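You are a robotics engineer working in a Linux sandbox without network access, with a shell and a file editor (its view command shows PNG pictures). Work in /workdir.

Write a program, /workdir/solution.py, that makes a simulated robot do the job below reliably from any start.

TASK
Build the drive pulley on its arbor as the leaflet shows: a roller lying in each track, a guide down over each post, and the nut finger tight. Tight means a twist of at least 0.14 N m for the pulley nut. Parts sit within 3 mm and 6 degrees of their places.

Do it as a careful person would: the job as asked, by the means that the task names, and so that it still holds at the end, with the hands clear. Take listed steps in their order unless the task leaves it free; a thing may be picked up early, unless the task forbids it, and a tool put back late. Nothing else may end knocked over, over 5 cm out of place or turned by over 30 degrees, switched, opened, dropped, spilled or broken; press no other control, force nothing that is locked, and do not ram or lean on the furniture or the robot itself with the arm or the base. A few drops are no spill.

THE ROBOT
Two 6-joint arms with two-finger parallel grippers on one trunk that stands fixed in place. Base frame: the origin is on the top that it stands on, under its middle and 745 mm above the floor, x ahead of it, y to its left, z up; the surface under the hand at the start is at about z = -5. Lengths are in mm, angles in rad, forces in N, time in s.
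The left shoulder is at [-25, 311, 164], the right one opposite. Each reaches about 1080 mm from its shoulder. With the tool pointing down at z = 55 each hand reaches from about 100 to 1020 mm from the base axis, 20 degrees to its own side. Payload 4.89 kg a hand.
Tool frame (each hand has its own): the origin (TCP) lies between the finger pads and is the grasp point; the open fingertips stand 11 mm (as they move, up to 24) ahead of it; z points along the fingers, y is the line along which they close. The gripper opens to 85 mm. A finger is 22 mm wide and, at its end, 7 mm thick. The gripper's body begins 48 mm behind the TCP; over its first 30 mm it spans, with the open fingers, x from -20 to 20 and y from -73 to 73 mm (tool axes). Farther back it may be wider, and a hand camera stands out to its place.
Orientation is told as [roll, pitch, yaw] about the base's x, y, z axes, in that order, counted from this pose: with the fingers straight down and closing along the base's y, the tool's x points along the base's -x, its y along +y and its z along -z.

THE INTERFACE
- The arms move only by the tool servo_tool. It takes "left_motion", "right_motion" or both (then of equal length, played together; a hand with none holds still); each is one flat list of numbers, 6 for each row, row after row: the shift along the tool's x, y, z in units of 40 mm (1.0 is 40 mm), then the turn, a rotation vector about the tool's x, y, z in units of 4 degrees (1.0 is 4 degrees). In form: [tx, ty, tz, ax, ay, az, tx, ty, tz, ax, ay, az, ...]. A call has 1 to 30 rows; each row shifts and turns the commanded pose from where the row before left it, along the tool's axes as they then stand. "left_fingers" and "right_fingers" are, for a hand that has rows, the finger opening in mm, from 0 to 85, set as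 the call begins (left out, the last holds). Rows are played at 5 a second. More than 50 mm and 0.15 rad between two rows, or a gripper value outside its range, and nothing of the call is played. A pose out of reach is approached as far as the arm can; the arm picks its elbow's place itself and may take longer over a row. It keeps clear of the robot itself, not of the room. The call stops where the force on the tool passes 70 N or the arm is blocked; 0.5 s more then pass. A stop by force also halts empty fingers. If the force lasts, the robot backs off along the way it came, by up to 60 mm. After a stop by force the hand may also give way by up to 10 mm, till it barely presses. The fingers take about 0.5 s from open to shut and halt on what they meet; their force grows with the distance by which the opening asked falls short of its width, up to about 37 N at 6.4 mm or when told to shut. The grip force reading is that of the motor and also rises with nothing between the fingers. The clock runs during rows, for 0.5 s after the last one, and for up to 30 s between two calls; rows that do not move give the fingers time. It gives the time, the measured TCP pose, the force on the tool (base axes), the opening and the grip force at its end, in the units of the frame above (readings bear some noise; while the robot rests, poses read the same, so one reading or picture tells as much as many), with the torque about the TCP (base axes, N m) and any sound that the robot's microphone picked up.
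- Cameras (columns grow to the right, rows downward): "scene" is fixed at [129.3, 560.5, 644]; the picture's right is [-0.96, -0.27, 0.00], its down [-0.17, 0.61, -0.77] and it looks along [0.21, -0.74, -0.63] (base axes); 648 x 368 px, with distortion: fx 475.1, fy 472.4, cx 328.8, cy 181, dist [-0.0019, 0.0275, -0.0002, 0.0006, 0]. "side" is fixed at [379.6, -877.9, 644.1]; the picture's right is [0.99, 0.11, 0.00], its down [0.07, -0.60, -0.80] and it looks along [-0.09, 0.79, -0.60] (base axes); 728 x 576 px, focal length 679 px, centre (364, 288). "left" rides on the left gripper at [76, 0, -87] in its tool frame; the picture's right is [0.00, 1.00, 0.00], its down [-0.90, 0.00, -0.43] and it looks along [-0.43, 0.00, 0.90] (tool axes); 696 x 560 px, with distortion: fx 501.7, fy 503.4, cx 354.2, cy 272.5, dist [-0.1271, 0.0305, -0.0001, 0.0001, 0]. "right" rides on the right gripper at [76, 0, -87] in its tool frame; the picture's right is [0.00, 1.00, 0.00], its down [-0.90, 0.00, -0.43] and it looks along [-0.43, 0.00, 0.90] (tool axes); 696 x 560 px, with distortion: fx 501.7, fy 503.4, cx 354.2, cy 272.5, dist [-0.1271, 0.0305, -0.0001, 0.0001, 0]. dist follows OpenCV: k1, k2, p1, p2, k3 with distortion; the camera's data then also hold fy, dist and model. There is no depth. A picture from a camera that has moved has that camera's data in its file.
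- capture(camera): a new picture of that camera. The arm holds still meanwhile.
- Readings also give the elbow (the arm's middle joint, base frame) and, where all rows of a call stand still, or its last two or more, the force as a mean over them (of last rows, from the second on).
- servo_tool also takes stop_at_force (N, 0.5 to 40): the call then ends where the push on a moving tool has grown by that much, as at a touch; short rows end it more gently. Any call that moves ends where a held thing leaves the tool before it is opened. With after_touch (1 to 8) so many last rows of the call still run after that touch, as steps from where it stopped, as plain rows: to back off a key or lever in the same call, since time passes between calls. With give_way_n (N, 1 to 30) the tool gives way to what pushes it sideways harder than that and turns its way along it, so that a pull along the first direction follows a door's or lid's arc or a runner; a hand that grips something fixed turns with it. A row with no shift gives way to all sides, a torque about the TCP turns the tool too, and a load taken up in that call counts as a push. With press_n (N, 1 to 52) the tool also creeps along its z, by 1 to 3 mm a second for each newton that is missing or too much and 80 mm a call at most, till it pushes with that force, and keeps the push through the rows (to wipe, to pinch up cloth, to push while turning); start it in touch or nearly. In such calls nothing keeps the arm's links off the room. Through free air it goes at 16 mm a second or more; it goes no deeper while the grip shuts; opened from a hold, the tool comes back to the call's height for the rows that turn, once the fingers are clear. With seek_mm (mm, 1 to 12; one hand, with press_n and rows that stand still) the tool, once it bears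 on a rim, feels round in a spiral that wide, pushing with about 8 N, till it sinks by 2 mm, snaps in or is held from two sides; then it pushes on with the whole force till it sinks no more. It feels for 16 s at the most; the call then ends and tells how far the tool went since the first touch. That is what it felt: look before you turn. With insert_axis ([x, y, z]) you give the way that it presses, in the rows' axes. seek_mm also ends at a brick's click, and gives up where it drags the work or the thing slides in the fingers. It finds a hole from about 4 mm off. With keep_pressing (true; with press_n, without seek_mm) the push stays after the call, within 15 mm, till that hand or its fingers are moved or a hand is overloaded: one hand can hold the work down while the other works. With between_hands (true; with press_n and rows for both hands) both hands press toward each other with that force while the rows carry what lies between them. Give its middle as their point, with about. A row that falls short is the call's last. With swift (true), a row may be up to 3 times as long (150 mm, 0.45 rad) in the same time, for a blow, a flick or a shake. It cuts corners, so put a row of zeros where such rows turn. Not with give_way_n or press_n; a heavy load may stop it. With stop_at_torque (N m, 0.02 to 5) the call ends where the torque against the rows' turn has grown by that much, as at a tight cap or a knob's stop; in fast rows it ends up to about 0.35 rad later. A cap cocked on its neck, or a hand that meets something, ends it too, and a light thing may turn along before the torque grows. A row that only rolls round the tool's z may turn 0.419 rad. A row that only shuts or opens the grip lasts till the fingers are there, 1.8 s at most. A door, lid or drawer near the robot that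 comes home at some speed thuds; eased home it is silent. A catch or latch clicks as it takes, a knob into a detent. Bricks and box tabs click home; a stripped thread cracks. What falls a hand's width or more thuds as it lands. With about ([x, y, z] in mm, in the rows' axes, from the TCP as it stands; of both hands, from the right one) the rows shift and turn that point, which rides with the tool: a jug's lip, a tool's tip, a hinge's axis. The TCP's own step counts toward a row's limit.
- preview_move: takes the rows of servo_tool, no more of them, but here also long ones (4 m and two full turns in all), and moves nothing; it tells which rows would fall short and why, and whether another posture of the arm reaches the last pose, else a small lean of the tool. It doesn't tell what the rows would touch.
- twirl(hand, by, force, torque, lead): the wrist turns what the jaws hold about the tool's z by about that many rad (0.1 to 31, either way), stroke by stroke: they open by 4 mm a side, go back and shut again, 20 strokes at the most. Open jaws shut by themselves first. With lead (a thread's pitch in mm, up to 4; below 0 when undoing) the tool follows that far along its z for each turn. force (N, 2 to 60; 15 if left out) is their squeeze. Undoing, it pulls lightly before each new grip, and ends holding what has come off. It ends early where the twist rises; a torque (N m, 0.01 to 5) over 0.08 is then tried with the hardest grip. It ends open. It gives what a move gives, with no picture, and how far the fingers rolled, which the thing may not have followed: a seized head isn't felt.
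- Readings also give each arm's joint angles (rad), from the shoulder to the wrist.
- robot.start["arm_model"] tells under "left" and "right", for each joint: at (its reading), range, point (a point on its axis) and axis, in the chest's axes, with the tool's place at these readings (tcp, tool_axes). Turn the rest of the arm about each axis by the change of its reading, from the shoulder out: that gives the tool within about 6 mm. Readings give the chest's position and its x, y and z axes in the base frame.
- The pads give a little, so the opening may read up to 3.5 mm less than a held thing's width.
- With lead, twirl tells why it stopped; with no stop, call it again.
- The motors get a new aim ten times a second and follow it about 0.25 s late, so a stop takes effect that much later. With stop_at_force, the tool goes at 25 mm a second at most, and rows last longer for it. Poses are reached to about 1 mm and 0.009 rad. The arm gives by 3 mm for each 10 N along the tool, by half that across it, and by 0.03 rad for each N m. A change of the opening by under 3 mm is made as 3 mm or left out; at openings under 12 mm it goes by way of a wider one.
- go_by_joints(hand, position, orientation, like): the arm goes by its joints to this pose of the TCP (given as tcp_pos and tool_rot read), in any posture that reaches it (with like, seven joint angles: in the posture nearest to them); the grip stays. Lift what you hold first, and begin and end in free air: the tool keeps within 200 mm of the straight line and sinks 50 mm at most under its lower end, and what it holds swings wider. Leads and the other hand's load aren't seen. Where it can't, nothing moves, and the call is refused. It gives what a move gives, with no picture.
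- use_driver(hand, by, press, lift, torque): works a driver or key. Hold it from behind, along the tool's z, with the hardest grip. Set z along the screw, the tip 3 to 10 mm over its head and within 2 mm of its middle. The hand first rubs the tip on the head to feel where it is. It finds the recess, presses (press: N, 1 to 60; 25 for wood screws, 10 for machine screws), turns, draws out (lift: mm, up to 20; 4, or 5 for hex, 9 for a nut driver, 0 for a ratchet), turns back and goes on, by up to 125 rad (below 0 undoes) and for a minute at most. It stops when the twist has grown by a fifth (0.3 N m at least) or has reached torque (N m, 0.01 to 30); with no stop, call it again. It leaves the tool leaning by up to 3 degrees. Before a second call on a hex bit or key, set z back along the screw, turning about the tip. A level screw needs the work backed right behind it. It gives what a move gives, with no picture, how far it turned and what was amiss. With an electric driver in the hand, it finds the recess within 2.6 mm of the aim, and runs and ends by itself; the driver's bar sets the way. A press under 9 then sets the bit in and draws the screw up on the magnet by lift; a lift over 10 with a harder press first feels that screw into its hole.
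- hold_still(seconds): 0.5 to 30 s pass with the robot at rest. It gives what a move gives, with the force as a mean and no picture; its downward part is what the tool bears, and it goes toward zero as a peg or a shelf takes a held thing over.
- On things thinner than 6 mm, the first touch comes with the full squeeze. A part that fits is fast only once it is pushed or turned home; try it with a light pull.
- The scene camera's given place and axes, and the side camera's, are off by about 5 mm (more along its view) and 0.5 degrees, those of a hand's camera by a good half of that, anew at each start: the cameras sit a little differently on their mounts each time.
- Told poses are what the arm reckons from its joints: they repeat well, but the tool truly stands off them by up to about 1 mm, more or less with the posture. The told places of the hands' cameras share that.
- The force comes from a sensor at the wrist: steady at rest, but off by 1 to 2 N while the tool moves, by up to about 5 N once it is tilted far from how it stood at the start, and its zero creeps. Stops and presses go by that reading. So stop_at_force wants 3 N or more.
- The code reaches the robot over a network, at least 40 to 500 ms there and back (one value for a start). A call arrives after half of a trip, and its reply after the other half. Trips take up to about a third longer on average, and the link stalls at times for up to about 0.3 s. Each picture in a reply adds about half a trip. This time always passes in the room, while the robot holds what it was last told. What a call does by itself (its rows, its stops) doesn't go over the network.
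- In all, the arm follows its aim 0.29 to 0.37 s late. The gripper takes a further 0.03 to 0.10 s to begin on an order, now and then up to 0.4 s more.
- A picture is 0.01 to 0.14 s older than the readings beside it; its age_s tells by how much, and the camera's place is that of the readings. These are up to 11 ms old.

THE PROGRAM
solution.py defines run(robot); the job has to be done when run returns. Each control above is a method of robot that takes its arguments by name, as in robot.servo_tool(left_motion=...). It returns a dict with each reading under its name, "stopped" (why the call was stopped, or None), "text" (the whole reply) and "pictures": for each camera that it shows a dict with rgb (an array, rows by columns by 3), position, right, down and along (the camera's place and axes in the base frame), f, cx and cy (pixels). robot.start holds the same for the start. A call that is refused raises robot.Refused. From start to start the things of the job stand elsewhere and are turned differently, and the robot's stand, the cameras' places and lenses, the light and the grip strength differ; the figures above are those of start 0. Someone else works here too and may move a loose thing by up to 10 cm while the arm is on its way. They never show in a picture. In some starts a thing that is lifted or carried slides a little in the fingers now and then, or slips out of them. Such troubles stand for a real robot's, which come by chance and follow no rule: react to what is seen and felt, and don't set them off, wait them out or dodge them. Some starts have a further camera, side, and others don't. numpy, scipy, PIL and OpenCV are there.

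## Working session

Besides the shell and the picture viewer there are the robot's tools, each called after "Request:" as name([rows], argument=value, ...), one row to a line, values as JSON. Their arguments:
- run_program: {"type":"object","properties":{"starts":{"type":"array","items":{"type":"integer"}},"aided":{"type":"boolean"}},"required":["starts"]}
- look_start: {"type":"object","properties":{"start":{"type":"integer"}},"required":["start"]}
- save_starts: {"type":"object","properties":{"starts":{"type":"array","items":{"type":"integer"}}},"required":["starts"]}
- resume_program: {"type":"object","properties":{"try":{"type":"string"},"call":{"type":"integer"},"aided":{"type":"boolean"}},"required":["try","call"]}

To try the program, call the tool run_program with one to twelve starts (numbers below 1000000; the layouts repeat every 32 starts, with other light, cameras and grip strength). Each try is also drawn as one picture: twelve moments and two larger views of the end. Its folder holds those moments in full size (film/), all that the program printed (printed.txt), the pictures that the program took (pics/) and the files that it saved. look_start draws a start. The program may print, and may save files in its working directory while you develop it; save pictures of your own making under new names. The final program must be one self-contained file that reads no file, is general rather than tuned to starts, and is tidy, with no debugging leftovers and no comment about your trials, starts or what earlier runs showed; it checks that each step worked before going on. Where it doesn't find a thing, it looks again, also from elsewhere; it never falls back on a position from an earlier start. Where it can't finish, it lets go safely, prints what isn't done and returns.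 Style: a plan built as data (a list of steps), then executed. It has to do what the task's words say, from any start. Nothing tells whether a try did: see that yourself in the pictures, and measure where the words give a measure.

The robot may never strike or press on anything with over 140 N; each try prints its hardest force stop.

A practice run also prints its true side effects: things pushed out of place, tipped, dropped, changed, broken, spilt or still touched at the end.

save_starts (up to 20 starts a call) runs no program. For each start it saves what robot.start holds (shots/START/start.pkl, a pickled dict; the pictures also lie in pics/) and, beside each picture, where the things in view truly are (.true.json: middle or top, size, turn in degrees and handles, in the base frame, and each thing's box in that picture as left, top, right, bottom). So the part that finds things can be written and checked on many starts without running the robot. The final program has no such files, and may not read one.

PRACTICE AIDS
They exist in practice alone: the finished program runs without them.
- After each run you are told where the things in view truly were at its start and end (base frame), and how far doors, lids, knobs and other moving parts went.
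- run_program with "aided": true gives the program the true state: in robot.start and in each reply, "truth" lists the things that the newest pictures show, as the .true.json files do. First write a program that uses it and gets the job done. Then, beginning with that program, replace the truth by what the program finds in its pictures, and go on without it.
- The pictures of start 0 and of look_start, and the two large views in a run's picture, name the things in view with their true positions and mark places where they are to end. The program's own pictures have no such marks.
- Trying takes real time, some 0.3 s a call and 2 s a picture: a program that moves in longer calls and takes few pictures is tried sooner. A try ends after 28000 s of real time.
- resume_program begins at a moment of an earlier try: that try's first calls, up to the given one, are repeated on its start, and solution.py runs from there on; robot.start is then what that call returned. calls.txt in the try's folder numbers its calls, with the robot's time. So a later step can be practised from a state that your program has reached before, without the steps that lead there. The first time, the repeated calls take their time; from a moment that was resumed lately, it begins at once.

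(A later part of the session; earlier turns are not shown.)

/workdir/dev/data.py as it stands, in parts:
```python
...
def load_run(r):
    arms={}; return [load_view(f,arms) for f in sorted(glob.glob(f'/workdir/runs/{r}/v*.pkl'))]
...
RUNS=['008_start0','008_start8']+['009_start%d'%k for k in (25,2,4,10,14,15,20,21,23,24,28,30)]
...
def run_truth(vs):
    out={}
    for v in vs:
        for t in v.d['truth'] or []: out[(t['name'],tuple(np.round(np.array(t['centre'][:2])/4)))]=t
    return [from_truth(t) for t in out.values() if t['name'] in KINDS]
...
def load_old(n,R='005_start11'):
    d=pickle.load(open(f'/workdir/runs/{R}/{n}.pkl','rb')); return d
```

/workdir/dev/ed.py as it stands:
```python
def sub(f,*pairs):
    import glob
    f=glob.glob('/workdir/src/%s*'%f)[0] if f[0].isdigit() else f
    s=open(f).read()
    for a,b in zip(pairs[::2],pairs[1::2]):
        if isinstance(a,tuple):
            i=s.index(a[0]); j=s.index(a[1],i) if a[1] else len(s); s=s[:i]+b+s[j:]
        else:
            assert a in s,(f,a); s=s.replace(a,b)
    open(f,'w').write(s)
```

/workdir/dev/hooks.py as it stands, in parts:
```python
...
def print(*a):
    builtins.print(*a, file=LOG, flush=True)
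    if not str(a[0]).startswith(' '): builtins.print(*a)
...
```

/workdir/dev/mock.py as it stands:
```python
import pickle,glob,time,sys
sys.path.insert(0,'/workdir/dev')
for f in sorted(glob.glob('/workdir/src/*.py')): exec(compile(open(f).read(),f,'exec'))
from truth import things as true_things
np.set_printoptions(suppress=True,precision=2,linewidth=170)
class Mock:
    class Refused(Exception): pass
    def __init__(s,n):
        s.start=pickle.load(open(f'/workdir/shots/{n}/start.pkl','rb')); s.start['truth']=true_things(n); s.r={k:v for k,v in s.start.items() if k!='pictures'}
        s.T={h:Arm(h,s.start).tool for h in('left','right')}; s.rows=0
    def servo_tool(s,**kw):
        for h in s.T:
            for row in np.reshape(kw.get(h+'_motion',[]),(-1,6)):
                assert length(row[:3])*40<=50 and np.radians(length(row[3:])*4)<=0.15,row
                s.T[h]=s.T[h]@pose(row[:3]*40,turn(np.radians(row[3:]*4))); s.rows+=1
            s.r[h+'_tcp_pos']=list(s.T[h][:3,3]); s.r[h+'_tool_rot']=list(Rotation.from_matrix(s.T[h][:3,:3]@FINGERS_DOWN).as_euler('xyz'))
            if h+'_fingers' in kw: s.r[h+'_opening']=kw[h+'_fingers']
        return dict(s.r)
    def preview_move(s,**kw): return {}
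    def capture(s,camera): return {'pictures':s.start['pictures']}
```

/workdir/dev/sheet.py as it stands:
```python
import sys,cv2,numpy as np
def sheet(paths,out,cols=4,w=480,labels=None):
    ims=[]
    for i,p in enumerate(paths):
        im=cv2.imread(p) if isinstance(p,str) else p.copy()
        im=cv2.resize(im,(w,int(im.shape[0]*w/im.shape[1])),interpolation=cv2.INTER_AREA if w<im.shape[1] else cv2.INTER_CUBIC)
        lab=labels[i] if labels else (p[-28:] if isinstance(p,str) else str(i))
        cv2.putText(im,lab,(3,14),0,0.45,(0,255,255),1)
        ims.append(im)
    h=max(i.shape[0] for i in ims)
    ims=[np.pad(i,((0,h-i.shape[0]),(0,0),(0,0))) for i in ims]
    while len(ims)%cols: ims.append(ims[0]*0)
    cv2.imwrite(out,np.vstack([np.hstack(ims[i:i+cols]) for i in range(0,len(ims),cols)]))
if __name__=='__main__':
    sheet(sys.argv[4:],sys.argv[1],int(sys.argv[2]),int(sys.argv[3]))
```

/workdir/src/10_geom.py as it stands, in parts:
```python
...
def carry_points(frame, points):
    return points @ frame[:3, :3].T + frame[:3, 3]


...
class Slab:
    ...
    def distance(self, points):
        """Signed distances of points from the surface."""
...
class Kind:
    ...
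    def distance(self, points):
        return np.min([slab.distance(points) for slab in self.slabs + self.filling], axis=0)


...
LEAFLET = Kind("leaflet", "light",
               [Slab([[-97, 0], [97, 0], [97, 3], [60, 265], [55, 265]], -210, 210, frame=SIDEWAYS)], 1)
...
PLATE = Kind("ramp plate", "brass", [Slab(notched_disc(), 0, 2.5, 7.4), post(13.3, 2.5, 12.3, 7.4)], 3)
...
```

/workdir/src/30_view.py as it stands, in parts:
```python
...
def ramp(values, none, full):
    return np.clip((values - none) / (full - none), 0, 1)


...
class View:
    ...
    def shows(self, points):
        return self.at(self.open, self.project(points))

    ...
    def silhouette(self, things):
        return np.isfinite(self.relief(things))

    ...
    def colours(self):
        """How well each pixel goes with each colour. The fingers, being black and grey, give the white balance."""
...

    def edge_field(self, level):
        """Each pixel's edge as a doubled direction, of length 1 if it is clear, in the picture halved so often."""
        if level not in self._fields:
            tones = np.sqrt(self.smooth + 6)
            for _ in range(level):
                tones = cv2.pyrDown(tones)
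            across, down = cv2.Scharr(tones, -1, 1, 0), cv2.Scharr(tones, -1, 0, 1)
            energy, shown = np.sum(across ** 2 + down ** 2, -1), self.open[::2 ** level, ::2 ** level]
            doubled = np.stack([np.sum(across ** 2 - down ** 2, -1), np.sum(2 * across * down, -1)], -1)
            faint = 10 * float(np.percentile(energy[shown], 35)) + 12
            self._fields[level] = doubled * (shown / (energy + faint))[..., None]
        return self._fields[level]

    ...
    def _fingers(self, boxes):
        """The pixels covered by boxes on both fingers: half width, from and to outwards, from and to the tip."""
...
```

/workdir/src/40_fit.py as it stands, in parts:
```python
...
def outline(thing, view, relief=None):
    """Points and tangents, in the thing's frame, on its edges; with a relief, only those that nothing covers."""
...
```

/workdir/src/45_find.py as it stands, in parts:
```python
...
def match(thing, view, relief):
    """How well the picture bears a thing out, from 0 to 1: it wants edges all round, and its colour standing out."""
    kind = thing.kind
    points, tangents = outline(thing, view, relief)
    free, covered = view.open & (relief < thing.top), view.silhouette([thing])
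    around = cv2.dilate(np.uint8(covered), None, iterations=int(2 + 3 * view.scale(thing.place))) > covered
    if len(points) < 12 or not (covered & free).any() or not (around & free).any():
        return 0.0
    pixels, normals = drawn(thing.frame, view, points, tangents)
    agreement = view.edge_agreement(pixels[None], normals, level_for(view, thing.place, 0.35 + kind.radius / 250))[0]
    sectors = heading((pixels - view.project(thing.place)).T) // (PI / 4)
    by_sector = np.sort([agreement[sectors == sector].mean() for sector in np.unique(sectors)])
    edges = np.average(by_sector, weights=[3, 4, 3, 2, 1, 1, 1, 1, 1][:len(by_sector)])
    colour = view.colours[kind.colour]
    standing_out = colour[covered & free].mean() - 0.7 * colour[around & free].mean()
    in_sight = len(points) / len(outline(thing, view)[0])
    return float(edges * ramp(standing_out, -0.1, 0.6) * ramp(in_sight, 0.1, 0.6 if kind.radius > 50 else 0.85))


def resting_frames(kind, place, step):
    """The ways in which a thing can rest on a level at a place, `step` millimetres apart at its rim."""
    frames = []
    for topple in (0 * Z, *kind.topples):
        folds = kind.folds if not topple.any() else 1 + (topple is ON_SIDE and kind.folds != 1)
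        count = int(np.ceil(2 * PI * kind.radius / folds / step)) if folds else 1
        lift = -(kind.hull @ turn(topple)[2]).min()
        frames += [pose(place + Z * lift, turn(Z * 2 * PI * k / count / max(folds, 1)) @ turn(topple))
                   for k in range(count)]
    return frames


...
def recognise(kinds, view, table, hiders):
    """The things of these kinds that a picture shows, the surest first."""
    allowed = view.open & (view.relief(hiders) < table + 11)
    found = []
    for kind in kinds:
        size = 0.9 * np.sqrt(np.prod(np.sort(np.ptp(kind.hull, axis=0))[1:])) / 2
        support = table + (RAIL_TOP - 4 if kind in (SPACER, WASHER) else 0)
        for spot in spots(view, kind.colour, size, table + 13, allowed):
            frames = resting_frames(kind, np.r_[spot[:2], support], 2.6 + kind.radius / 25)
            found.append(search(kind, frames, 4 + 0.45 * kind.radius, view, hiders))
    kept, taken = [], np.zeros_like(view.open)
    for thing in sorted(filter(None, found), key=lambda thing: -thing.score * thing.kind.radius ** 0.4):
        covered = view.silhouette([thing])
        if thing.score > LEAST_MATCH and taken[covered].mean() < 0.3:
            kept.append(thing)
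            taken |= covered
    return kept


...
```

View /workdir/view/a.png

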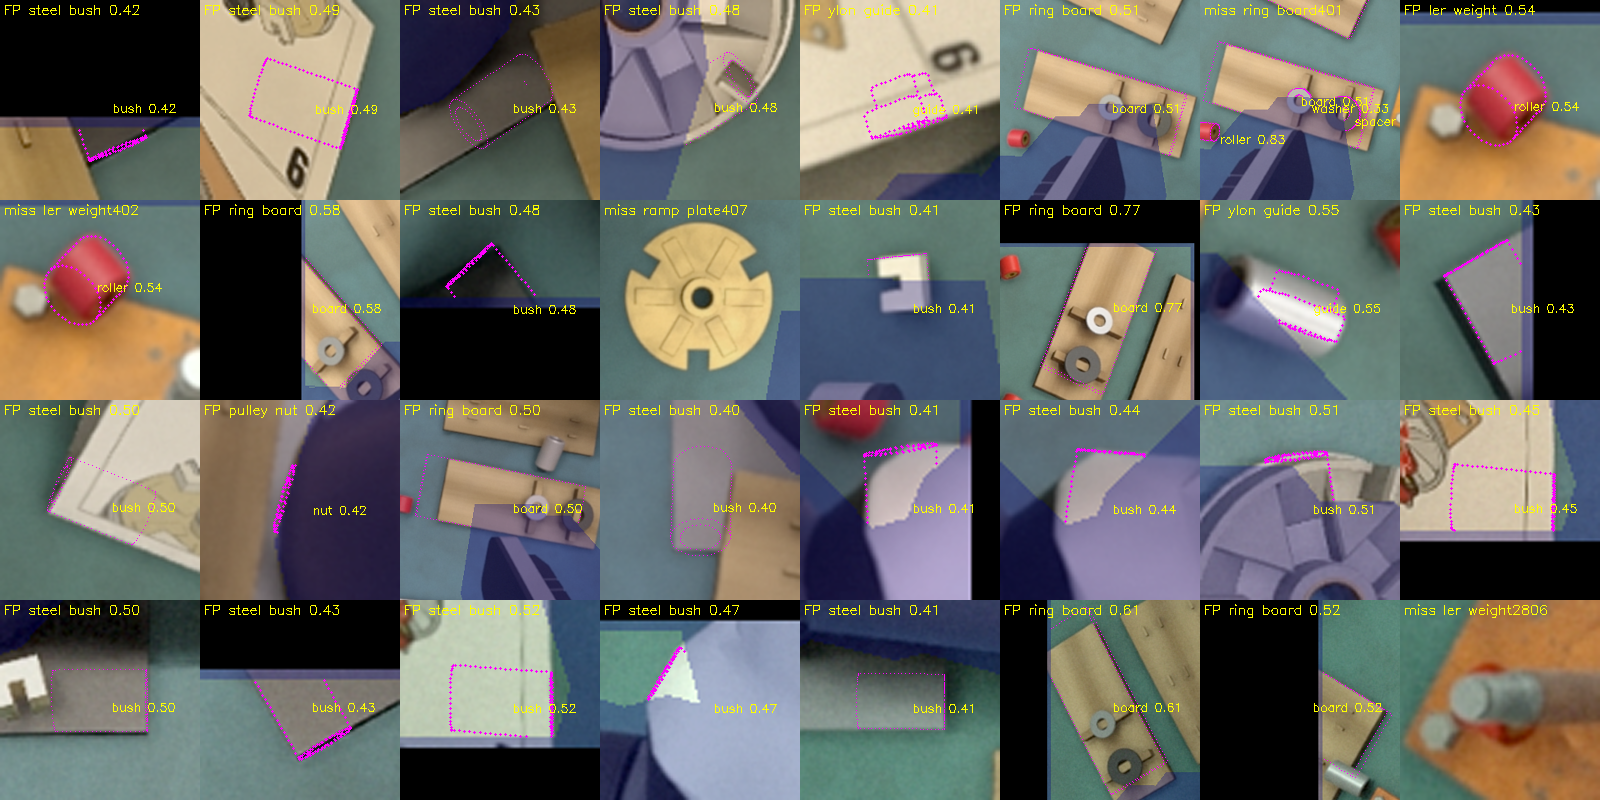

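```bash
cd /workdir/dev && python - <<'E'
from ed import sub
sub('45',("    in_sight = len(points)","\n\ndef resting"),'''    in_sight = min(len(points) / len(outline(thing, view)[0]), len(by_sector) / 8)
    doubt = ramp(in_sight, 0.2, 0.8) if kind.radius > 50 else ramp(in_sight, 0.4, 0.9)
    return float(edges * ramp(standing_out, -0.1, 0.6) * doubt)
''',"""            frames = resting_frames(kind""","""            sight = np.linspace(spot, view.eye, 40)
            if any(thing.distance(sight).min() < 5 for thing in hiders if thing.kind is LEAFLET):
                continue
            frames = resting_frames(kind""","4 + 0.45 * kind.radius","3 + 0.6 * kind.radius")
from data import *
v=load_run('009_start4')[6]; p=[t for t in run_truth([v]) if t.kind is PLATE][0]
m=v.silhouette([p]); print(v.smooth[m].mean(0),v.smooth[v._fingers([(8, 2.5, 9.5, -30, -8)])].mean(0),{k:c[m].mean().round(2) for k,c in v.colours.items()})
for r in RUNS:
    o=[]
    for v in load_run(r):
        w=v.smooth[v._fingers([(8, 2.5, 9.5, -30, -8)])].mean(0)*[1,1,1.04]
        for p in run_truth([v]):
            if p.kind is PLATE and v.shows(carry_points(p.frame,p.kind.hull)).all():
                c=np.log(np.median(v.smooth[v.silhouette([p])],0)*w.mean()/w+4); o.append('%d,%d'%(100*(c[0]-c[1]),100*(c[2]-c[1])))
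    print(*o,end=' | ')
E
```

```text
[200.93 168.61  98.65] [27.05 28.63 23.94] {'mat': np.float32(0.02), 'grey': np.float32(0.04), 'dark': np.float32(0.02), 'light': np.float32(0.04), 'white': np.float32(0.02), 'red': np.float32(0.0), 'orange': np.float32(0.0), 'brass': np.float32(0.12), 'wood': np.float32(0.94)}
15,-70 16,-66 13,-42 | 17,-63 | 9,-41 14,-40 | 11,-52 | 16,-46 24,-40 | 11,-74 | 10,-49 8,-36 11,-48 | 15,-58 14,-48 | 10,-81 | 9,-82 9,-60 | 9,-51 8,-51 12,-68 4,-38 | 13,-58 17,-65 17,-51 | 11,-52 11,-51 10,-38 |  | 
```

```bash
cd /workdir/dev && python - <<'E'
from ed import sub
sub('30',("                \"brass\"","\n\n    def edge_field"),'''                "yellow": ramp(blue, -0.13, -0.22) * ramp(warm, 0.45, 0.33) * ramp(warm, -0.08, 0.02)}''')
sub('10','"wood"','"yellow"','"brass"','"yellow"')
from data import *
g=lambda im:(255*(im/255.)**.5).astype(np.uint8)
sheet([g(load_old(n)['rgb'][:,:,::-1]) for n in ('gripA','gripB','grip20')],'/workdir/view/a.png',3,660)
E
```

```text
(no output)
```

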